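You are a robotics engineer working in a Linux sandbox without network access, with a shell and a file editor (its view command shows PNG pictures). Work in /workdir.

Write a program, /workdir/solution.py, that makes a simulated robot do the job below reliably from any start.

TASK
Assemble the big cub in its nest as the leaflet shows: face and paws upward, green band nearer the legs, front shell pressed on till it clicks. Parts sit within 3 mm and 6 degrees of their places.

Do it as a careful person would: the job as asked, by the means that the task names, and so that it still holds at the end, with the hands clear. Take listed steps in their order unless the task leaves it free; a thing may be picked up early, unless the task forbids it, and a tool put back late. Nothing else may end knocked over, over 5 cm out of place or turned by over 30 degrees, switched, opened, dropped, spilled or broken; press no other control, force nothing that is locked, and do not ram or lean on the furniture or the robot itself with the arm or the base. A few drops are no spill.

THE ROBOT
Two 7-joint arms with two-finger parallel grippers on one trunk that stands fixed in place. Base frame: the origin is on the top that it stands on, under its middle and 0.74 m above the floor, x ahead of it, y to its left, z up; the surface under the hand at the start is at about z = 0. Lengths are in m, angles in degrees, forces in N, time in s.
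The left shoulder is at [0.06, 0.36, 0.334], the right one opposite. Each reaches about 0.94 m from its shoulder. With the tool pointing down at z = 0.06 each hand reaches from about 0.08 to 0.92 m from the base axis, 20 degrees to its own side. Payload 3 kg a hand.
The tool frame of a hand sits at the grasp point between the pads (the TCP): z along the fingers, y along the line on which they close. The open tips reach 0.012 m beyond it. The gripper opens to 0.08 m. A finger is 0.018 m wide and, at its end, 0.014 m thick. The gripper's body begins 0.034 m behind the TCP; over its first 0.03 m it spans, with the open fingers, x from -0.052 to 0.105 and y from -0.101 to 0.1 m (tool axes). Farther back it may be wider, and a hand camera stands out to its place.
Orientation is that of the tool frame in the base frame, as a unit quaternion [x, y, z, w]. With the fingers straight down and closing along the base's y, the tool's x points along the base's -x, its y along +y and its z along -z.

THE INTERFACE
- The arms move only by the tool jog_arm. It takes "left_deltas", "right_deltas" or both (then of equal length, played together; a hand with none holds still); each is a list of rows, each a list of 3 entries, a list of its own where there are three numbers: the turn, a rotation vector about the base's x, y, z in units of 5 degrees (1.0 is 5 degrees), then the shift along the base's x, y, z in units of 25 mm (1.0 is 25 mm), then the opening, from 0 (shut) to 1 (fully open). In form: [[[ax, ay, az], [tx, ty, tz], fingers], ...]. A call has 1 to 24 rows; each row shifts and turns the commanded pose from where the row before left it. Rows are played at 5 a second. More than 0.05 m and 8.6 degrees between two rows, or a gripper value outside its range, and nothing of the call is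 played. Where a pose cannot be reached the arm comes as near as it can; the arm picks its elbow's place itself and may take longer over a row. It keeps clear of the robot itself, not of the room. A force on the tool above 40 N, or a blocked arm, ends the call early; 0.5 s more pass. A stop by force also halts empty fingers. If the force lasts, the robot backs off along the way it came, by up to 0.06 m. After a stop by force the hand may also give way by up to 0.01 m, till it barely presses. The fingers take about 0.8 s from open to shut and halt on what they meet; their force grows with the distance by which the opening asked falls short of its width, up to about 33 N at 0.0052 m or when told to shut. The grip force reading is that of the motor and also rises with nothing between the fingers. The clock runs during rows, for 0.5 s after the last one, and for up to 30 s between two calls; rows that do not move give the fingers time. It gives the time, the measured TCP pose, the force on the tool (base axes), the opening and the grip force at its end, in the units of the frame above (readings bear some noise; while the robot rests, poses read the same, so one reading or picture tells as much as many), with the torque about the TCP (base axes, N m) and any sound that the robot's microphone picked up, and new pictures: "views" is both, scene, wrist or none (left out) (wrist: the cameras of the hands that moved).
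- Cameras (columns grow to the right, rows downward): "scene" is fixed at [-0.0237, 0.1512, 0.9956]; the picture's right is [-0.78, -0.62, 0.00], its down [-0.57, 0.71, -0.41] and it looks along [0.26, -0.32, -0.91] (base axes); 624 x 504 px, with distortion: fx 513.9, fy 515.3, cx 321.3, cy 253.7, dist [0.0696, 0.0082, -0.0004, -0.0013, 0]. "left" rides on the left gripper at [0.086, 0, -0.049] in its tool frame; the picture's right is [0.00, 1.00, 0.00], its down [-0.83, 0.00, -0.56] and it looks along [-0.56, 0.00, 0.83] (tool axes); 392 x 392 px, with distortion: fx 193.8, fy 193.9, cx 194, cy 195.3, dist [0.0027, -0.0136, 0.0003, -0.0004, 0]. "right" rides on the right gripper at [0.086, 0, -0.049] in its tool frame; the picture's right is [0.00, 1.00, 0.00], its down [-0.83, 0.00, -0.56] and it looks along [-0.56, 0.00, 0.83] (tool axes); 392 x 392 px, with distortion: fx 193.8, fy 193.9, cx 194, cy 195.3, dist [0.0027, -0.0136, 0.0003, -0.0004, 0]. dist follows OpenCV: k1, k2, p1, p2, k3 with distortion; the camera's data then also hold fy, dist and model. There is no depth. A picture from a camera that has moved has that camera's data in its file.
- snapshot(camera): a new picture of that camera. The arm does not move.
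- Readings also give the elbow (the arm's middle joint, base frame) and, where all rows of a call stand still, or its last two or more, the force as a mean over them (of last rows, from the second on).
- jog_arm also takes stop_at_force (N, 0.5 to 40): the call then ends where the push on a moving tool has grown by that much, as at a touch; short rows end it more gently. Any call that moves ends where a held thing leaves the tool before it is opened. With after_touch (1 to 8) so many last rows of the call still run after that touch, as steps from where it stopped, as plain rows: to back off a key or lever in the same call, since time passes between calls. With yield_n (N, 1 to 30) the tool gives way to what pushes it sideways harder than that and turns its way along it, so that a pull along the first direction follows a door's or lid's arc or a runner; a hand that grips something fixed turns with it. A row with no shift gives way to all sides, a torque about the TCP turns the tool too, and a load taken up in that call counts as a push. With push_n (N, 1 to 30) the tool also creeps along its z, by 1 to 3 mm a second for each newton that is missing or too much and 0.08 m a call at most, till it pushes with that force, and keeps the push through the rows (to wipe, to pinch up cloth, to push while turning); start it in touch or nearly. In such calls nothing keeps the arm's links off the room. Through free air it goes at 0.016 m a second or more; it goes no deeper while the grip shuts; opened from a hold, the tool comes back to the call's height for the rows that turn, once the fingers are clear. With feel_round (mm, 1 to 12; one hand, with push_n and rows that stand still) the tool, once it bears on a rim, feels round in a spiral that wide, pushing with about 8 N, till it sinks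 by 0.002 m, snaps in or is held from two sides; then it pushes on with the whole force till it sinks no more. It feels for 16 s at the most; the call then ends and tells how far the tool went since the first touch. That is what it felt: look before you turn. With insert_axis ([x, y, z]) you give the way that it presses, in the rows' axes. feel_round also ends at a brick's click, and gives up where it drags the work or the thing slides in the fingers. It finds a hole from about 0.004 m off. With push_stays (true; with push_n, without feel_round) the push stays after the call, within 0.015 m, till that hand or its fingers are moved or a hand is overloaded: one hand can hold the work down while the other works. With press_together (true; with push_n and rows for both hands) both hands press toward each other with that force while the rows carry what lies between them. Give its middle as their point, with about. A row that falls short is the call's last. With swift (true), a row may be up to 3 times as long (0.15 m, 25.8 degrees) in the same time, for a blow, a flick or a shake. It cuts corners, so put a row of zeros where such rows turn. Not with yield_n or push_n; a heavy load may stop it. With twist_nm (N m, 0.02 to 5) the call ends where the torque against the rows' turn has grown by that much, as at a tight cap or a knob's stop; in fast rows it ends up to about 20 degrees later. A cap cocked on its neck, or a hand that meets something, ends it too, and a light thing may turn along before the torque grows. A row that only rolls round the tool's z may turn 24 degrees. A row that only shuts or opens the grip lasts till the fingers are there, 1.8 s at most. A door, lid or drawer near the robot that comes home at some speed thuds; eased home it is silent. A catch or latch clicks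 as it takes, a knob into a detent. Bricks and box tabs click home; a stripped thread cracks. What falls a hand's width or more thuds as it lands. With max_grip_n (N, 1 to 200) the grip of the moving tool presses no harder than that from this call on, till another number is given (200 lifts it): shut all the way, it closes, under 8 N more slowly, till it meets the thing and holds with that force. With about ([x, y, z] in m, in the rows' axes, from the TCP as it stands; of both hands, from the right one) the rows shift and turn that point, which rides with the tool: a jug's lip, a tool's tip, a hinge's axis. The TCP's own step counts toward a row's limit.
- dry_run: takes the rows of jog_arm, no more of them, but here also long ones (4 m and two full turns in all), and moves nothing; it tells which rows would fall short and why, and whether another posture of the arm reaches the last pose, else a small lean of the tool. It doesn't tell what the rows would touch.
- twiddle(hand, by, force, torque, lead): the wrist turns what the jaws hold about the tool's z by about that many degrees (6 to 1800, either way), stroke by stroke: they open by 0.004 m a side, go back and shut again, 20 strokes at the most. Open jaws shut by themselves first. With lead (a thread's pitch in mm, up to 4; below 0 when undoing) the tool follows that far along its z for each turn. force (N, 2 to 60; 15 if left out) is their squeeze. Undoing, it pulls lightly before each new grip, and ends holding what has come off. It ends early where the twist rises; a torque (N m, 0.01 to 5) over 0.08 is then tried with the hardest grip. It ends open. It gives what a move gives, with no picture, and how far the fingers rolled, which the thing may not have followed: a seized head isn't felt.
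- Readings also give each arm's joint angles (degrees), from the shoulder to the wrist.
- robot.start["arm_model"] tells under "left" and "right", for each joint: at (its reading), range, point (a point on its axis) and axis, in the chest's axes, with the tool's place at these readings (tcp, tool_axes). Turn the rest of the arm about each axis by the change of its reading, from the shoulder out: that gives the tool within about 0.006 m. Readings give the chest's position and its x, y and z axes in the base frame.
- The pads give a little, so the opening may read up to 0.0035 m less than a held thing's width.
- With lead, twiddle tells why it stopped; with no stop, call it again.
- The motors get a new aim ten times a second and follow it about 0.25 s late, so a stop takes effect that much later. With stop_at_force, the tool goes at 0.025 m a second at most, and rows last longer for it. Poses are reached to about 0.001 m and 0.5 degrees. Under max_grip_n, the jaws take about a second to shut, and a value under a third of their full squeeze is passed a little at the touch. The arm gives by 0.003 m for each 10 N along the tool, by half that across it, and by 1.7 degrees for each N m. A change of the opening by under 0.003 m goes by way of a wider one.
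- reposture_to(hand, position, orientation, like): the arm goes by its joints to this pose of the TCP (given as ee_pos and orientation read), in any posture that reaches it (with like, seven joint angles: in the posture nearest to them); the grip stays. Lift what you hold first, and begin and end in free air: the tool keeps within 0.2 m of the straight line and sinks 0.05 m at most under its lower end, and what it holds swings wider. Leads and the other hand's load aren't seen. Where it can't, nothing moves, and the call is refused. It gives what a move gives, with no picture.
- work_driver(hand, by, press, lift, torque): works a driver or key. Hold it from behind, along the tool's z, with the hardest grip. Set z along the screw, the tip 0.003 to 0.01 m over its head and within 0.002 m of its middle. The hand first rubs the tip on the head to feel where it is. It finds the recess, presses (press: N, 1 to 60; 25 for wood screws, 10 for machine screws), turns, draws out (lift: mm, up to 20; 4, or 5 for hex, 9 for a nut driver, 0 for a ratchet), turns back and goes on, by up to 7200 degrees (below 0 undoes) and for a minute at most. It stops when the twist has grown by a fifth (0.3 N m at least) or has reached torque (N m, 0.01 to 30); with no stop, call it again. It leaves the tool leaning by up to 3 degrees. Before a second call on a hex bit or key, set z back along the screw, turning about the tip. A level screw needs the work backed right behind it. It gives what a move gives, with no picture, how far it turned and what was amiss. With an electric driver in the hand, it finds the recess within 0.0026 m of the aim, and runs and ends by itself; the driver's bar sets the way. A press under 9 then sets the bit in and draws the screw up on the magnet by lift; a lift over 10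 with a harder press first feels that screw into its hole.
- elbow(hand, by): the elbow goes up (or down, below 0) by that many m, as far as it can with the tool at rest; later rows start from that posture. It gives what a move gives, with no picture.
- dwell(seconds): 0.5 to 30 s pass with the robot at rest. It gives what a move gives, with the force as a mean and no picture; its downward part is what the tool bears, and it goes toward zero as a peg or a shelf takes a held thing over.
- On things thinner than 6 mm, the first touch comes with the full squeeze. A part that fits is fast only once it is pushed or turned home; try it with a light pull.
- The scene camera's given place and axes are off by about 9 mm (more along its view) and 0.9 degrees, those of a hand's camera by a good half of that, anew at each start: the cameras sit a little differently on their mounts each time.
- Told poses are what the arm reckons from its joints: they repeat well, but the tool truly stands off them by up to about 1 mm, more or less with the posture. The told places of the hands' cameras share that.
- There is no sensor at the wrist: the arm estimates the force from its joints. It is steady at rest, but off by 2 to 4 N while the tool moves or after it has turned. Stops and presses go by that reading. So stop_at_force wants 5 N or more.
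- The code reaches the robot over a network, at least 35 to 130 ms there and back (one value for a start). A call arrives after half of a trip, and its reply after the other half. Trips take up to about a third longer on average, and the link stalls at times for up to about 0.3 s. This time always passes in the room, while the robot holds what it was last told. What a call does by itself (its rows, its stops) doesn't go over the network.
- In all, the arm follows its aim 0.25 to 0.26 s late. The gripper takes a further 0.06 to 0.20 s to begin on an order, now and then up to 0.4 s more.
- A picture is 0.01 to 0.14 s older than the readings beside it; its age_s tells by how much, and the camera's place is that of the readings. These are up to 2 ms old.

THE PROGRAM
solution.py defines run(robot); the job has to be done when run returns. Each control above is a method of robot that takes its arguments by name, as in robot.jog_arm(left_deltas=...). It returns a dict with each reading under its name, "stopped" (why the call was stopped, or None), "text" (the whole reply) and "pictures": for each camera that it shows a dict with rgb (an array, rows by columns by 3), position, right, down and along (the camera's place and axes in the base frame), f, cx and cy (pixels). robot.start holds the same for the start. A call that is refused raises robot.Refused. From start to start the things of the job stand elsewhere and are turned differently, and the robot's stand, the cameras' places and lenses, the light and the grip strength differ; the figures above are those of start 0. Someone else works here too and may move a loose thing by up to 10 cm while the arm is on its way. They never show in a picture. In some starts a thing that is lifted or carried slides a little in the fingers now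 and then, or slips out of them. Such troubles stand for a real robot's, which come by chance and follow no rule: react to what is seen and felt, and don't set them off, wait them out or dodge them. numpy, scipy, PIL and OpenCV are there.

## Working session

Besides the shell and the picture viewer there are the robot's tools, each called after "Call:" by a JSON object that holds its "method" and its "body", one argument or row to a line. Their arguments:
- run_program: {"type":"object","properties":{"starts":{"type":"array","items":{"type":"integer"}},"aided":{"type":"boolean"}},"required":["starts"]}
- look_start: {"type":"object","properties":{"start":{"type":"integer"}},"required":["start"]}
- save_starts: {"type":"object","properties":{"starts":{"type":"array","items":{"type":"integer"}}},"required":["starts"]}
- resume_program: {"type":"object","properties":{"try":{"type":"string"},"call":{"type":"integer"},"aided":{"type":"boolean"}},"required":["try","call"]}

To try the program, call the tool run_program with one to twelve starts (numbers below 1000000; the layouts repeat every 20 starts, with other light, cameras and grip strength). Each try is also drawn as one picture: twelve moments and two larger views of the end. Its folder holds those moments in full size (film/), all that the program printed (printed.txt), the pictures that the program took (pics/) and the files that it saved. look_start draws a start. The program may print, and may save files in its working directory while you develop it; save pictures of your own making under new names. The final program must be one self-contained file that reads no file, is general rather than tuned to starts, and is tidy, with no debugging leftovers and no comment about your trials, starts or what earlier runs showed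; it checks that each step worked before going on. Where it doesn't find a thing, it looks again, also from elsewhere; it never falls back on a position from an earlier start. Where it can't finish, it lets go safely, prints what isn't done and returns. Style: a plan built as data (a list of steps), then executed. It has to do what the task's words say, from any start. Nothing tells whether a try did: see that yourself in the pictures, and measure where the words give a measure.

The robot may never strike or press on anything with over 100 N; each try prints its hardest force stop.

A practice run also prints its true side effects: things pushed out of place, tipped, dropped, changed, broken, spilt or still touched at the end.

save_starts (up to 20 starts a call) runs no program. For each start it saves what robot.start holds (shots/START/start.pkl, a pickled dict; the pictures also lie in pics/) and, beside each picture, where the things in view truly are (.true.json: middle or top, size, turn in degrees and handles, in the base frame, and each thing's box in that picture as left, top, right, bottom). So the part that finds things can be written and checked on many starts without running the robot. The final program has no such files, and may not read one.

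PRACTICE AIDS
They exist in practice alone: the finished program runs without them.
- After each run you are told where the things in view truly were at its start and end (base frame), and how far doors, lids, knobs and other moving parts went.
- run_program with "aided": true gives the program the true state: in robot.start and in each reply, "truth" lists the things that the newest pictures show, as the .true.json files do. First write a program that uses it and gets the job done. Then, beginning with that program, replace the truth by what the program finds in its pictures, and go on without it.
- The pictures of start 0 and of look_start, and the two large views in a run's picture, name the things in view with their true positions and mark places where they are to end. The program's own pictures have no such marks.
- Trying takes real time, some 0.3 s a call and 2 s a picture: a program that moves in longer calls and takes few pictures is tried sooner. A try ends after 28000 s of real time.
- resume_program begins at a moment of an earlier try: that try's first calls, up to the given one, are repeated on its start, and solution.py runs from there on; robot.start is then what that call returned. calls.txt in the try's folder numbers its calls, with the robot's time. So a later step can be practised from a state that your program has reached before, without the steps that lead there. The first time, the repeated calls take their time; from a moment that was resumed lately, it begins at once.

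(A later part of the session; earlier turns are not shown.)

View /workdir/v/a.png

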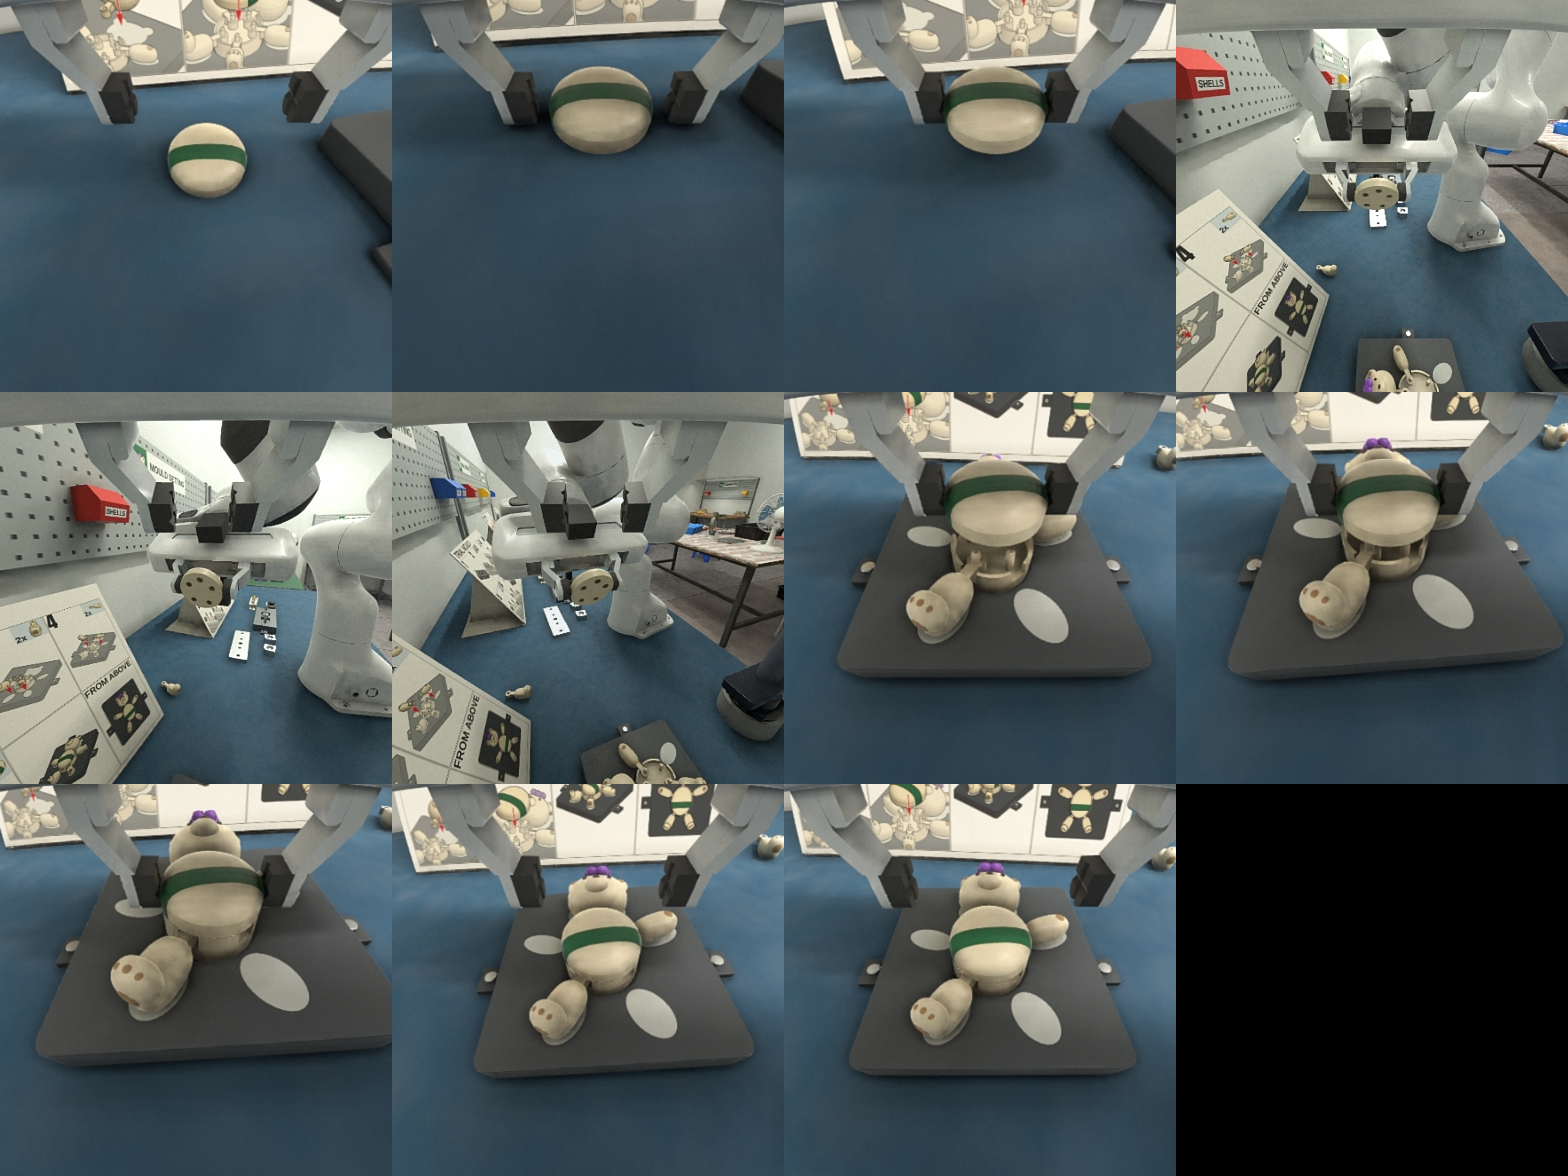

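```bash
cd /workdir && ls dev runs && cat dev/geo.py dev/kin.py
```

```text
dev:
H6.npy
H6.pkl
base.py
bot1.py
dbg.py
e1.py
e10.py
e2.py
e3.py
e4.py
e5.py
e6.py
e7.py
e8.py
e9.py
f3.py
fit.json
fit2.py
fitshape.py
geo.py
hands.py
kin.py
m1.py
m2.py
m3.py
m4.py
mk.sh
obs.pkl
room.py
see.py
see0.py
shapes.py
shapes0.py
sheet.py
t1.py
truth.pkl
vis.py

runs:
002_start0
003_start6
004_start6
005_start15
006_start6
007_start6
008_start6
009_start6
010_start6
011_start6
012_start6
import cv2
import numpy as np
from scipy import ndimage
from scipy.sparse.csgraph import dijkstra
from scipy.spatial import cKDTree
from scipy.spatial.transform import Rotation

MM = 0.001


# ---------------------------------------------------------------- poses (4 x 4 matrices)

def pose(rot=None, pos=(0, 0, 0)):
    m = np.eye(4)
    if rot is not None:
        m[:3, :3] = rot
    m[:3, 3] = pos
    return m


def turn(axis, degrees):
    return pose(Rotation.from_euler(axis, degrees, degrees=True).as_matrix())


def shift(x=0.0, y=0.0, z=0.0):
    return pose(pos=(x, y, z))


def flat(x, y, yaw, z=0.0):
    return shift(x, y, z) @ turn("z", yaw)


def twist(v):
    """The pose given by a shift (m) and a rotation vector (rad)."""
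    return pose(Rotation.from_rotvec(v[3:6]).as_matrix(), v[:3])


def untwist(m):
    return np.r_[m[:3, 3], Rotation.from_matrix(m[:3, :3]).as_rotvec()]


def carried(m):
    """The matrix that carries a twist from the frame m into the frame that m is given in."""
    out = np.zeros((6, 6))
    out[:3, :3] = out[3:, 3:] = m[:3, :3]
    out[:3, 3:] = np.cross(m[:3, 3], m[:3, :3].T).T
    return out


def inv(m):
    return pose(m[:3, :3].T, -m[:3, :3].T @ m[:3, 3])


def apply(m, points):
    """Points moved by a pose, or by each of many."""
    return np.asarray(points) @ m[:3, :3].T + m[:3, 3] if m.ndim == 2 else \
        points @ np.swapaxes(m[:, :3, :3], 1, 2) + m[:, None, :3, 3]


def yaw_of(m):
    return np.degrees(np.arctan2(m[1, 0], m[0, 0]))


def tilt_of(m):
    return np.degrees(np.arccos(np.clip(m[2, 2], -1, 1)))


def angle_of(m):
    return np.degrees(np.linalg.norm(untwist(m)[3:]))


def wrap(degrees):
    return (degrees + 180) % 360 - 180


# ---------------------------------------------------------------- shapes (given in mm)

TABLE, CREAM, RIM, BORE, TAN, BROWN, GREEN, PURPLE, PLATE, MARK, PAD, OTHER = range(12)
COLOURS = np.array([(50, 78, 98), (190, 178, 142), (225, 212, 172), (55, 52, 40), (160, 122, 80), (55, 40, 34),
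                    (32, 98, 55), (120, 60, 165), (62, 64, 62), (185, 190, 180), (35, 35, 35), (0, 0, 0)], float)


def loft(rings, paint):
    """A surface through closed rings of points; paint is one colour, or one for each strip."""
    rings = np.asarray(rings, float)
    n, m = rings.shape[:2]
    i, j = np.mgrid[:n - 1, :m]
    a, b = i * m + j, i * m + (j + 1) % m
    faces = np.concatenate([np.stack([a, b, b + m], -1), np.stack([a, b + m, a + m], -1)]).reshape(-1, 3)
    paint = np.asarray(paint)
    paint = np.broadcast_to(paint[:, None] if paint.ndim == 1 else paint, (n - 1, m))
    return rings.reshape(-1, 3), faces, np.tile(paint.ravel(), 2)


def oval(x, y, z, a, b=None, yaw=0.0, n=24):
    t = np.linspace(0, 2 * np.pi, n, endpoint=False)
    return apply(flat(x, y, yaw, z), np.c_[a * np.cos(t), (a if b is None else b) * np.sin(t), 0 * t])


def onto_blob(points, x, y, z, a, b, c, along=2.0, across=2.0):
    """Points moved towards or away from the middle of a superellipsoid till they lie on it."""
    d = points - (x, y, z)
    q = np.abs(d / (a, b, c)) + 1e-9
    size = (q[..., 0] ** along + (q[..., 1] ** across + q[..., 2] ** across) ** (along / across)) ** (1 / along)
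    return d / size[..., None] + (x, y, z)


def blob(spec, paint=CREAM, n=14):
    u, t = np.meshgrid(np.linspace(0, np.pi, n + 1), np.linspace(0, 2 * np.pi, 2 * n, endpoint=False), indexing="ij")
    ball = np.stack([np.cos(u), np.sin(u) * np.cos(t), np.sin(u) * np.sin(t)], -1)
    return loft(onto_blob(ball * spec[3:6] + spec[:3], *spec), paint)


def spot(spec, x, y, z, a, b, paint, lean=0.0):
    """A patch of colour on a blob, round the point (x, y, z)."""
    discs = [apply(shift(x, y, z) @ turn("y", lean), oval(0, 0, 0, a * k, b * k, n=16)) for k in (0, 0.5, 1)]
    skin = np.array(spec, float)
    skin[3:6] += 0.15
    return loft(onto_blob(np.array(discs), *skin), paint)


def box(x0, x1, y0, y1, z0, z1, paint):
    corners = np.array([(x0, y0), (x1, y0), (x1, y1), (x0, y1)], float)
    middle = np.tile(corners.mean(0), (4, 1))
    return loft([np.c_[c, [z] * 4] for c, z in ((middle, z0), (corners, z0), (corners, z1), (middle, z1))], paint)


def thinned(points, cell):
    """In each cell of a grid, the point that lies farthest out."""
    points = points[np.argsort(-np.linalg.norm(points - points.mean(0), axis=1))]
    return points[np.unique(np.floor(points / cell), axis=0, return_index=True)[1]]


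class Shape:
    def __init__(self, pieces):
        first = np.cumsum([0] + [len(p[0]) for p in pieces])
        self.points = np.concatenate([p[0] for p in pieces]) * MM
        self.faces = np.concatenate([p[1] + k for p, k in zip(pieces, first)])
        self.paint = np.concatenate([p[2] for p in pieces])
        self.middle = (self.points.min(0) + self.points.max(0)) / 2
        skin = np.concatenate([self.points, self.points[self.faces].mean(1)])
        self.cloud, self.sketch = thinned(skin, 3 * MM), thinned(skin, 9 * MM)


# ---------------------------------------------------------------- pictures

class Picture:
    """An undistorted picture, with its camera's told pose."""

    def __init__(self, data):
        self.focal = np.array([data["f"], data.get("fy", data["f"])])
        self.centre = np.array([data["cx"], data["cy"]])
        k = np.array([[self.focal[0], 0, self.centre[0]], [0, self.focal[1], self.centre[1]], [0, 0, 1]])
        self.size = np.array(data["rgb"].shape[1::-1])
        maps = cv2.initUndistortRectifyMap(k, np.array(data.get("dist", [0] * 5), float), None, k,
                                           tuple(self.size), cv2.CV_32FC1)
        self.rgb = cv2.remap(np.asarray(data["rgb"], np.float32), *maps, cv2.INTER_CUBIC,
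                             borderMode=cv2.BORDER_REPLICATE)
        axes = np.stack([data["right"], data["down"], data["along"]], 1)
        self.told = pose(Rotation.from_matrix(axes).as_matrix(), data["position"])

    def project(self, points):
        return points[..., :2] / np.maximum(points[..., 2:], 1e-3) * self.focal + self.centre

    def rays(self, pixels):
        flat_ = (np.asarray(pixels, float) - self.centre) / self.focal
        return np.concatenate([flat_, np.ones(flat_.shape[:-1] + (1,))], -1)

    def sample(self, pixels):
        p = pixels.astype(np.float32)
        return cv2.remap(self.rgb, p[..., 0], p[..., 1], cv2.INTER_CUBIC, borderMode=cv2.BORDER_REPLICATE)

    def window(self, points, margin):
        pixels = self.project(points)
        low = np.clip(np.floor(pixels.min(0) - margin), 0, self.size - 2)
        return low, np.clip(np.ceil(pixels.max(0) + margin), low + 1, self.size - 1)


class Drawing:
    """Shapes as a picture's camera sees them; items are (shape, its pose in the camera's frame)."""

    def __init__(self, picture, items, window, scale):
        self.picture, self.scale, self.origin = picture, scale, window[0]
        width, height = ((window[1] - window[0]) * scale).astype(int) + 1
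        corners = np.concatenate([apply(m, s.points)[s.faces] for s, m in items])
        owner = np.concatenate([np.full(len(s.faces), i) for i, (s, _) in enumerate(items)] + [[-1]])
        paint = np.concatenate([s.paint for s, _ in items] + [[TABLE]])
        normal = np.cross(corners[:, 1] - corners[:, 0], corners[:, 2] - corners[:, 0])
        offset = (normal * corners[:, 0]).sum(1)
        flat_ = (picture.project(corners) - self.origin) * scale
        top = np.clip(np.ceil(flat_[..., 1].min(1)), 0, height).astype(int)
        rows = np.clip(np.ceil(flat_[..., 1].max(1)), 0, height).astype(int) - top
        rows[(corners[..., 2].min(1) < 0.005) | (np.abs(offset) < 1e-16)] = 0
        rows[(flat_[..., 0].max(1) < 0) | (flat_[..., 0].min(1) > width)] = 0
        face, y = spread(top, rows)
        a, b = flat_[face], flat_[face][:, [1, 2, 0]]
        with np.errstate(all="ignore"):
            x = a[..., 0] + (y[:, None] - a[..., 1]) * (b[..., 0] - a[..., 0]) / (b[..., 1] - a[..., 1])
        crosses = (a[..., 1] <= y[:, None]) != (b[..., 1] <= y[:, None])
        left = np.clip(np.ceil(np.where(crosses, x, np.inf).min(1)), 0, width).astype(int)
        right = np.clip(np.ceil(np.where(crosses, x, -np.inf).max(1)), 0, width).astype(int)
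        plane = normal[face] / offset[face, None]
        at_zero = (plane * picture.rays(np.c_[0 * y, y] / scale + self.origin)).sum(1)
        span, x = spread(left, np.maximum(right - left, 0))
        nearness = at_zero[span] + x * (plane[:, 0] / (scale * picture.focal[0]))[span]
        key = np.zeros(width * height, np.int64)
        np.maximum.at(key, y[span] * width + x, (np.clip(nearness * 1e6, 1, 1e9).astype(np.int64) << 20) + face[span])
        key = key.reshape(height, width)
        self.face = np.where(key > 0, key & 0xFFFFF, -1)
        self.depth = 1e6 / np.maximum(key >> 20, 1)
        self.owner, self.paint = owner[self.face], paint[self.face]

    def pixels(self, x, y):
        return np.stack([x, y], -1) / self.scale + self.origin

    def outline(self, wanted, clear=2.0):
        """Points where a colour of a wanted item ends: place, normal in the picture, colours and item."""
        label = self.paint
        found = []
        for dy, dx in ((0, 1), (1, 0)):
            y, x = np.nonzero(label[dy:, dx:] != label[:label.shape[0] - dy, :label.shape[1] - dx])
            keep = (x if dy else y) % self.scale == 0
            y, x = y[keep], x[keep]
            swap = self.depth[y + dy, x + dx] < self.depth[y, x]
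            found.append(np.c_[x + dx * swap, y + dy * swap, x + dx * ~swap, y + dy * ~swap])
        x, y, ox, oy = np.concatenate(found).T
        reach = int(np.ceil(clear * self.scale)) + 2
        keep = np.isin(self.owner[y, x], wanted) & (np.minimum(x, y) > reach)
        keep &= (x < label.shape[1] - reach - 1) & (y < label.shape[0] - reach - 1)
        x, y, ox, oy = x[keep], y[keep], ox[keep], oy[keep]
        inner, outer = label[y, x], label[oy, ox]
        dy, dx = np.mgrid[-self.scale - 1:self.scale + 2, -self.scale - 1:self.scale + 2].reshape(2, -1)
        weight = np.exp(-(dx * dx + dy * dy) / self.scale ** 2)
        normal = sum((same * weight) @ np.c_[dx, dy] for same in (
            label[oy[:, None] + dy, ox[:, None] + dx] == outer[:, None],
            -1.0 * (label[y[:, None] + dy, x[:, None] + dx] == inner[:, None])))
        normal /= np.linalg.norm(normal, axis=1, keepdims=True) + 1e-9
        keep = (inner != OTHER) & (outer != OTHER) & (np.abs((normal * np.c_[ox - x, oy - y]).sum(1)) > 0.65)
        for side, own in ((-1, inner), (1, outer)):
            for far in (0.5, 1.0):
                step = np.rint(normal * side * far * clear * self.scale).astype(int)
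                seen = label[y + step[:, 1], x + step[:, 0]]
                keep &= (seen == own) | (np.isin(seen, (CREAM, RIM)) & np.isin(own, (CREAM, RIM)) & (
                    ~np.isin(inner + outer - own, (CREAM, RIM))))
        place = self.picture.rays(self.pixels((x + ox) / 2, (y + oy) / 2)) * self.depth[y, x, None]
        return dict(place=place[keep], normal=normal[keep], inner=inner[keep], outer=outer[keep],
                    owner=self.owner[y, x][keep], face=self.face[y, x][keep])


def spread(first, count):
    """For runs of whole numbers: each member's run, and the member."""
    run = np.repeat(np.arange(len(count)), count)
    return run, np.arange(len(run)) + (first - (np.cumsum(count) - count))[run]


def find_edges(picture, pixels, normal, inner, outer, reach):
    """How far along each normal the picture changes from the inner colour to the outer, and how strongly."""
    step = 0.25
    u = np.arange(-reach - 2, reach + 2 + step / 2, step)
    contrast = COLOURS[inner] - COLOURS[outer]
    contrast /= np.linalg.norm(contrast, axis=1, keepdims=True)
    along = normal[:, ::-1] * (1, -1)
    line = pixels[:, None] + u[:, None] * normal[:, None]
    colours = sum(picture.sample(line + k * along[:, None]) for k in (-0.7, 0, 0.7)) / 3
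    slope = -ndimage.gaussian_filter1d((colours * contrast[:, None]).sum(2), 0.5 / step, 1, order=1) / step
    peaks = np.zeros_like(slope)
    peaks[:, 1:-1] = np.where((slope[:, 1:-1] >= slope[:, :-2]) & (slope[:, 1:-1] > slope[:, 2:]), slope[:, 1:-1], 0)
    score = np.sqrt(np.maximum(peaks, 0)) * np.exp(-0.5 * (u / reach) ** 2) * (np.abs(u) <= reach)
    best, rows = np.clip(score.argmax(1), 1, len(u) - 2), np.arange(len(pixels))
    before, at, after = (slope[rows, best + k] for k in (-1, 0, 1))
    fraction = np.clip(0.5 * (before - after) / np.minimum(before - 2 * at + after, -1e-6), -0.5, 0.5)
    return u[best] + fraction * step, np.where(score.max(1) > 0, at, 0)
from geo import *


# ---------------------------------------------------------------- the arms and the room

DOWN = turn("y", 180)  # fingers straight down, the hand's camera towards the robot
MOUNT = pose(Rotation.from_matrix([[0, -0.82706, -0.56213], [1, 0, 0], [0, -0.56213, 0.82706]]).as_matrix(),
             (0.086, 0, -0.0488))  # a hand's camera in its tool frame, as told
FULL_OPENING = 0.08
TIP = 0.012  # how far the fingertips reach beyond the TCP

# Balls (x, y, z, radius) that cover the hand, in the tool frame, and one finger, from its pad's face.
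HAND_BALLS = np.array([(0, y, z, 0.024) for y in np.linspace(-0.078, 0.078, 7) for z in (-0.057, -0.08)]
                      + [(0.087, 0, -0.053, 0.02), (0.05, 0, -0.08, 0.016), (-0.033, 0, -0.065, 0.024),
                         (0, 0, -0.13, 0.048), (-0.06, 0, -0.122, 0.032)])
FINGER_BALLS = np.array([(x, y, z, 0.0045) for x in (-0.0048, 0.0048) for y in (0.004, 0.010) for z in (0.0078, 0)]
                        + [(0, 0.012, -0.011, 0.011), (0, 0.017, -0.026, 0.012)])


def box_gap(points, low, high):
    """Signed distance of points from an upright box."""
    d = np.maximum(np.asarray(low) - points, points - high)
    return np.linalg.norm(np.maximum(d, 0), axis=-1) + np.minimum(d.max(-1), 0)


def post_gap(points, radius, top):
    """Signed distance of points from a cylinder that stands on the origin."""
    side, above = np.hypot(points[..., 0], points[..., 1]) - radius, points[..., 2] - top
    return np.hypot(np.maximum(side, 0), np.maximum(above, 0)) + np.minimum(np.maximum(side, above), 0)


def mast_gap(points):
    return np.minimum.reduce([post_gap(points, 0.05, 0.07), post_gap(points, 0.02, 2.0),
                              box_gap(points, (-0.09, -0.028, 0.07), (0.06, 0.028, 0.11))])


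def ball_gaps(a, ra, b, rb):
    """The least gap between two sets of balls, for each leading index."""
    d = (a * a).sum(-1)[..., :, None] + (b * b).sum(-1)[..., None, :] - 2 * a @ np.swapaxes(b, -1, -2)
    return (np.sqrt(np.maximum(d, 0)) - ra[:, None] - rb).min((-1, -2))


class Linkage:
    """One arm's kinematics. Postures are arrays of seven joint angles in degrees, many at a time."""

    def __init__(self, start, side):
        model = start["arm_model"][side]
        chest = pose(np.array(start["chest axes"]).T, start["chest position"])
        self.at, self.limits = np.array(model["at"]), np.array(model["range"]) + (3, -3)
        self.pivots, self.axes = apply(chest, model["point"]), np.array(model["axis"]) @ chest[:3, :3].T
        self.axes /= np.linalg.norm(self.axes, axis=1, keepdims=True)
        self.tool_at = pose(Rotation.from_quat(start[side + "_orientation"]).as_matrix(), start[side + "_ee_pos"])
        self.cross = np.cross(np.eye(3), self.axes[:, None])
        shoulder, upper, elbow, wrist, flange = self.pivots[[0, 2, 3, 4, 6]]
        across, up = self.axes[[1, 3, 5]], np.array([0, 0, 1.0])
        fore = self.axes[4] * np.sign(self.axes[4] @ (wrist - elbow))
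        foot = shoulder * (1, 1, 0)
        balls = [(0, foot + d, r) for d, r in (((0, 0, 0.04), 0.076), ((-0.05, 0, 0.02), 0.088),
                                                ((-0.09, 0, 0.02), 0.07), ((0, 0, 0.12), 0.064))]
        balls += [(1, shoulder - up * d, 0.06) for d in (0.14, 0.07)]
        balls += [(1, shoulder + across[0] * d, 0.06) for d in (-0.07, 0, 0.07)]
        balls += [(2, shoulder + (upper - shoulder) * k, 0.06) for k in (0.25, 0.45, 0.65)]
        balls += [(3, (shoulder + 5 * upper + 6 * elbow) / 12, 0.06)]
        balls += [(3, elbow + across[1] * d, 0.058) for d in (-0.055, 0, 0.055)]
        balls += [(5, wrist - fore * d + across[2] * e, r) for d, e, r in (
            (0.31, 0, 0.06), (0.24, 0, 0.058), (0.18, 0.045, 0.048), (0.12, 0.08, 0.036), (0.06, 0.09, 0.038),
            (0, 0.078, 0.052), (0, 0.01, 0.054))]
        balls += [(6, flange - self.tool_at[:3, 2] * d, 0.048) for d in (0.09, 0.14)]
        balls += [(7, apply(self.tool_at, b[:3]), b[3]) for b in HAND_BALLS]
        self.link, self.balls, self.radii = (np.array(v) for v in zip(*balls))

    def frames(self, postures):
        """How each link has moved from its place at the start."""
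        a = np.radians(np.atleast_2d(postures) - self.at)[..., None, None]
        steps = np.tile(np.eye(4), (len(a), 7, 1, 1))
        steps[..., :3, :3] += np.sin(a) * self.cross + (1 - np.cos(a)) * (self.cross @ self.cross)
        steps[..., :3, 3] = self.pivots - (steps[..., :3, :3] @ self.pivots[..., None])[..., 0]
        out = np.tile(np.eye(4), (len(a), 8, 1, 1))
        for i in range(7):
            out[:, i + 1] = out[:, i] @ steps[:, i]
        return out

    def tool(self, postures):
        return self.frames(postures)[:, 7] @ self.tool_at

    def body(self, postures):
        """The tool's poses and the centres of the balls that cover the arm."""
        frames = self.frames(postures)
        own = frames[:, self.link]
        return frames[:, 7] @ self.tool_at, (own[..., :3, :3] @ self.balls[..., None])[..., 0] + own[..., :3, 3]

    def solve(self, targets, seeds, rounds=30):
        """From each seed a posture that reaches its target, and whether it does."""
        q = np.clip(np.atleast_2d(seeds), *self.limits.T).astype(float)
        for _ in range(rounds + 1):
            frames = self.frames(q)
            tool = frames[:, 7] @ self.tool_at
            spin = Rotation.from_matrix(targets[..., :3, :3] @ np.swapaxes(tool[:, :3, :3], 1, 2)).as_rotvec()
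            error = np.c_[targets[..., :3, 3] - tool[:, :3, 3], 0.3 * spin]
            reached = np.linalg.norm(error, axis=1) < 5e-4
            if reached.all():
                break
            axes = (frames[:, :7, :3, :3] @ self.axes[..., None])[..., 0]
            pivots = (frames[:, :7, :3, :3] @ self.pivots[..., None])[..., 0] + frames[:, :7, :3, 3]
            jac = np.concatenate([np.cross(axes, tool[:, None, :3, 3] - pivots), 0.3 * axes], 2)
            for _ in range(2):
                step = (jac @ np.linalg.solve(np.swapaxes(jac, 1, 2) @ jac + 2e-4 * np.eye(6), error[..., None]))[..., 0]
                jac[((q <= self.limits[:, 0]) & (step < 0)) | ((q >= self.limits[:, 1]) & (step > 0))] = 0
            step *= np.minimum(1, 0.5 / (np.abs(step).max(1, keepdims=True) + 1e-9))
            q = np.clip(q + np.degrees(step) * ~reached[:, None], *self.limits.T)
        return q, reached

    def own_gap(self, balls, other_balls, other_radii):
        """How clear postures are of the arm's own root, of the mast and of the other arm."""
        root, far, moving = self.link <= 2, self.link >= 6, self.link >= 2
        wrist = (self.link == 5) & (np.linalg.norm(self.balls - self.pivots[4], axis=1) < 0.13)
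        far = far | wrist
        return np.minimum.reduce([
            ball_gaps(balls[:, far], self.radii[far], balls[:, root], self.radii[root]),
            ball_gaps(balls[:, moving], self.radii[moving], other_balls, other_radii),
            (mast_gap(balls[:, moving]) - self.radii[moving]).min(1)])
```

```bash
cd /workdir && cat dev/shapes.py dev/room.py
```

```text
from geo import *


# ---------------------------------------------------------------- the cub's parts and its nest
# A part's frame lies on what it rests on. That of a limb or the head is under its eyelet, x towards its body;
# those of the shells and the nest are in their middle, x towards the head.

NEST_TOP = 18.0
POCKET_FLOOR = 10.0
SHELL_FLOOR, SHELL_RIM, POST_TOP = 13.5, 21.1, 27.0
POSTS = {"head": (19, 0, 0), "left arm": (9, 13.5, 70), "right arm": (9, -13.5, -70),
         "left leg": (-15.6, 9.5, 150), "right leg": (-15.6, -9.5, -150)}  # x, y and the way the part points


def eyelet(height):
    low, high = height - 3.5, height + 3.5
    rings = [oval(0, 0, z, r) for r, z in ((2.9, low), (5.45, low), (5.45, high), (2.9, high), (2.9, low))]
    return [loft(rings, [CREAM, CREAM, CREAM, BORE]), box(4, 18, -3.35, 3.35, low, high, CREAM)]


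def arm_shape():
    body = np.array([30.2, 0, 8.6, 17.8, 8.4, 8.8, 2.6, 2.85])
    return Shape(eyelet(9.1) + [blob(body), spot(body, 39.7, 0, 16, 3.75, 3.35, TAN)])


def leg_shape():
    body = np.array([29.75, 0, 8.9, 17.3, 9.85, 9.1, 2.7, 2.95])
    foot = np.array([40.6, 0, 16.7, 7.6, 8.9, 10.1, 2.35, 2.5])
    toes = [spot(foot, 42.2, y, z, a, b, TAN) for y, z, a, b in ((0, 26, 1.65, 1.45), (4.1, 25, 1.4, 1.2),
                                                                 (-4.1, 25, 1.4, 1.2))]
    return Shape(eyelet(8.9) + [blob(body), blob(foot), spot(foot, 48, 0, 15, 6, 6, TAN, 90)] + toes)


def head_shape():
    pieces = eyelet(9.2) + [blob(np.array([33.15, 0, 14.4, 20.15, 23.6, 16.6, 2.18, 2.21]), n=18),
                            blob(np.array([28, 0, 28, 6.5, 8.5, 5]), n=8),
                            blob(np.array([29.8, 0, 34.5, 1.9, 2.75, 1.5]), BROWN, 6)]
    for side in (-1, 1):
        ear = np.array([49.45, 17.8 * side, 15.3, 7.4, 7.45, 4.5])
        pieces += [blob(ear, n=10), spot(ear, 53.1, 20.3 * side, 20.3, 4.35, 4.45, TAN),
                   blob(np.array([38.1, 9.15 * side, 29.6, 2.1, 2.1, 1.2]), BROWN, 6)]
    points, faces, paint = blob(np.array([6.6, 0, 0, 4.4, 4.95, 3.7]), PURPLE, 6)
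    pieces += [(apply(shift(49, 0, 27.8) @ turn("y", 37.5) @ turn("z", 72 * k), points), faces, paint)
               for k in range(5)]
    return Shape(pieces + [blob(np.array([49, 0, 27.8, 3, 3, 2]), PURPLE, 4)])


def front_shape():
    a, b = 28.85, 24.85
    band = np.arccos(np.array([14.03, 1.9]) / a)
    cuts = -a * np.cos(np.r_[np.linspace(0, band[0], 10), np.linspace(*band, 4)[1:-1], np.linspace(band[1], np.pi, 18)])
    rings = []
    for x in cuts:
        y = b * np.sqrt(max(1 - (x / a) ** 2, 0)) * np.cos(np.linspace(0, np.pi, 25))
        z = 4.5 + 12.75 * np.maximum(1 - np.hypot(x / a, y / b) ** 2.45, 0) ** (1 / 2.6)
        rings.append(np.c_[np.full(27, x), np.r_[y, y[-1], y[0]], np.r_[z, 0, 0]])
    paint = np.full((len(cuts) - 1, 27), CREAM)
    paint[9:12, :25] = paint[9:12, 26] = GREEN
    return Shape([loft(rings, paint)])


def back_shape():
    a, b = 28.62, 24.7
    pieces = [loft([oval(0, 0, z, a * k, b * k, n=48) for k, z in (
        (0, 0), (0.81, 0), (0.895, 2), (0.967, 4.5), (1.008, 8), (1, SHELL_FLOOR), (0, SHELL_FLOOR))], CREAM)]
    for first, last in ((12, 54), (76, 134), (158, 202), (226, 284), (306, 348)):
        t = np.radians(np.linspace(first, last, 10))
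        rings = np.stack([np.c_[(a - inset) * np.cos(t), (b - inset) * np.sin(t), z + 0 * t] for inset, z in (
            (0, SHELL_FLOOR), (0, SHELL_RIM), (2.05, SHELL_RIM), (2.05, SHELL_FLOOR))], 1)
        ends = [np.tile(rings[k].mean(0), (1, 4, 1)) for k in (0, -1)]
        paint = np.full((11, 4), CREAM)
        paint[1:-1, 1] = RIM
        pieces.append(loft(np.concatenate([ends[0], rings, ends[1]]), paint))
    return Shape(pieces + [loft([oval(x, y, z, r, n=12) for r, z in (
        (2.6, SHELL_FLOOR), (2.6, POST_TOP - 2), (1.5, POST_TOP), (0, POST_TOP))], CREAM) for x, y, _ in POSTS.values()])


MARKS = [(53, 0, 20.8, 24.75, 0)] + [(x, y * side, a, b, yaw * side) for x, y, a, b, yaw in (
    (19.72, 43.23, 17.27, 9.87, 70), (-43.43, 25.29, 17.27, 11.35, 150), (68.38, 17.85, 7.86, 7.86, 0)) for side in (1, -1)]


def nest_shape():
    corners = [oval(x, y, 0, 8, n=48)[12 * k:12 * k + 12] for k, (x, y) in enumerate(
        ((84, 67), (-64, 67), (-64, -67), (84, -67)))]
    foot = np.concatenate(corners)
    pocket = [oval(0, 0, z, a, b, n=48) for z, a, b in ((NEST_TOP, 31, 27), (NEST_TOP - 2, 29.6, 25.6), (POCKET_FLOOR, 28, 24), (POCKET_FLOOR, 0, 0))]
    return Shape([loft([foot, foot + (0, 0, NEST_TOP)] + pocket, PLATE)]
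                 + [box(-13, 13, 75 * side, 98 * side, 0, 7, OTHER) for side in (1, -1)]
                 + [loft([oval(x, y, NEST_TOP + 0.1, a * k, b * k, yaw, n=48) for k in (0, 1)], MARK)
                    for x, y, a, b, yaw in MARKS])


def finger_shape(opening):
    """Generous outlines of the fingers and the palm in the tool frame, for what they may hide."""
    gap = opening / MM / 2
    return Shape([box(-11, 11, side * (gap - 1), side * (gap + 17), -13, 14, OTHER) for side in (1, -1)]
                 + [box(-13, 13, side * (gap + 2), side * (gap + 32), -45, -5, OTHER) for side in (1, -1)]
                 + [box(-35, 35, -60, 60, -60, -34, OTHER)])


SHAPES = {"arm": arm_shape(), "leg": leg_shape(), "head": head_shape(), "front shell": front_shape(),
          "back shell": back_shape(), "nest": nest_shape()}
from kin import *
from shapes import *


class Trouble(Exception):
    """Something did not go as it should; the step may be tried again."""


class Room:
    """What the arms must keep off: the table, boxes (pose, low corner, high corner) and clouds of points."""

    def __init__(self):
        self.boxes = {"side wall": (np.eye(4), (-1, 0.56, -1), (2, 2, 2)),
                      "not seen yet": (np.eye(4), (0.4, -2, -1), (2, 2, 2)),
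                      "tall things": (np.eye(4), (-1, -2, -1), (2, 2, 0.1))}
        self.clouds = {}

    def survey(self, without=()):
        """A function that tells, for sets of balls, how near each set comes to anything but the named things."""
        boxes = [(inv(m), low, high) for name, (m, low, high) in self.boxes.items() if name not in without]
        clouds = [cloud for name, cloud in self.clouds.items() if name not in without]
        tree = cKDTree(np.concatenate(clouds + [[(0, 0, -1)]]))

        def gap(centres, radii):
            gaps = np.minimum.reduce([centres[..., 2]] + [box_gap(apply(m, centres), *size) for m, *size in boxes])
            low = centres[..., 2] - radii < tree.maxes[2] + 0.02
            gaps[low] = np.minimum(gaps[low], tree.query(centres[low], distance_upper_bound=0.08)[0])
            return (gaps - radii).min(-1)
        return gap


LEVERS = np.radians([0.55, 0.55, 0.4, 0.45, 0.25, 0.25, 0.11])  # how far a degree of each joint moves the hand


def between(a, b, step):
    count = int(np.abs(b - a) @ LEVERS / step) + 2
    return np.linspace(a, b, count)


def find_route(linkage, slack, start, goal, keep_low, rng):
    """Postures that lead from start to goal by straight, clear moves of the joints."""
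    ends = np.array([start, goal])
    tools, least = linkage.tool(ends), np.minimum(slack(ends) - 0.001, 0)
    mixes = np.repeat([0, 0.25, 0.5, 0.75, 1], 6)
    seeds = start + mixes[:, None] * (goal - start)
    targets = linkage.tool(seeds)
    upright = np.array([flat(m[0, 3], m[1, 3], yaw_of(m @ DOWN)) @ DOWN for m in targets])
    targets[6:-6] = upright[6:-6]
    targets[:, 2, 3] = np.interp(mixes, (0, 1), tools[:, 2, 3]) + np.tile([0.0, 0.02, 0.04, 0.08, 0.16, 0.28], 5)
    nodes, verdicts = ends, {}
    for count in (60, 200, 400, 0):
        found, reached = linkage.solve(targets, seeds, 15)
        found = found[reached]
        nodes = np.concatenate([nodes, found[slack(found) > 0]]) if len(found) else nodes
        lengths = (np.abs(nodes[:, None] - nodes) / ([1] * 6 + [2])).max(2) + 0.1 * np.abs(nodes[:, None] - nodes).sum(2)
        heights = linkage.tool(nodes)[:, 2, 3]
        costs = (lengths + 15) * (1 + (heights[:, None] + heights) * (10 if keep_low else 0.5))
        for _ in range(150):
            for (i, j), clear in verdicts.items():
                costs[i, j] = costs[j, i] = costs[i, j] if clear else 0
            before = dijkstra(costs, indices=0, return_predecessors=True)[1]
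            if before[1] < 0:
                break
            path = [1]
            while path[0] != 0:
                path.insert(0, before[path[0]])
            for i, j in zip(path, path[1:]):
                if (i, j) not in verdicts:
                    line = between(nodes[i], nodes[j], 0.012)
                    away = np.abs(line[:, None] - ends) @ LEVERS
                    allowed = (least * np.clip(1.5 - away / 0.06, 0, 1)).min(1)
                    verdicts[i, j] = verdicts[j, i] = bool((slack(line[2::5]) >= allowed[2::5]).all()
                                                           if len(line) > 9 else True) and (slack(line) >= allowed).all()
                if not verdicts[i, j]:
                    break
            else:
                return nodes[path]
        seeds = start + rng.uniform(0, 1, (count, 1)) * (goal - start) + rng.normal(0, count ** 0.5 * 2, (count, 7))
        seeds = np.clip(seeds, *linkage.limits.T)
        targets = np.array([flat(np.clip(m[0, 3], 0.05, 0.35), m[1, 3], yaw_of(m @ DOWN), rng.uniform(0.08, 0.5)) @ DOWN
                            for m in linkage.tool(seeds)]) if count else None
    raise Trouble("found no clear route for the arm")
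```

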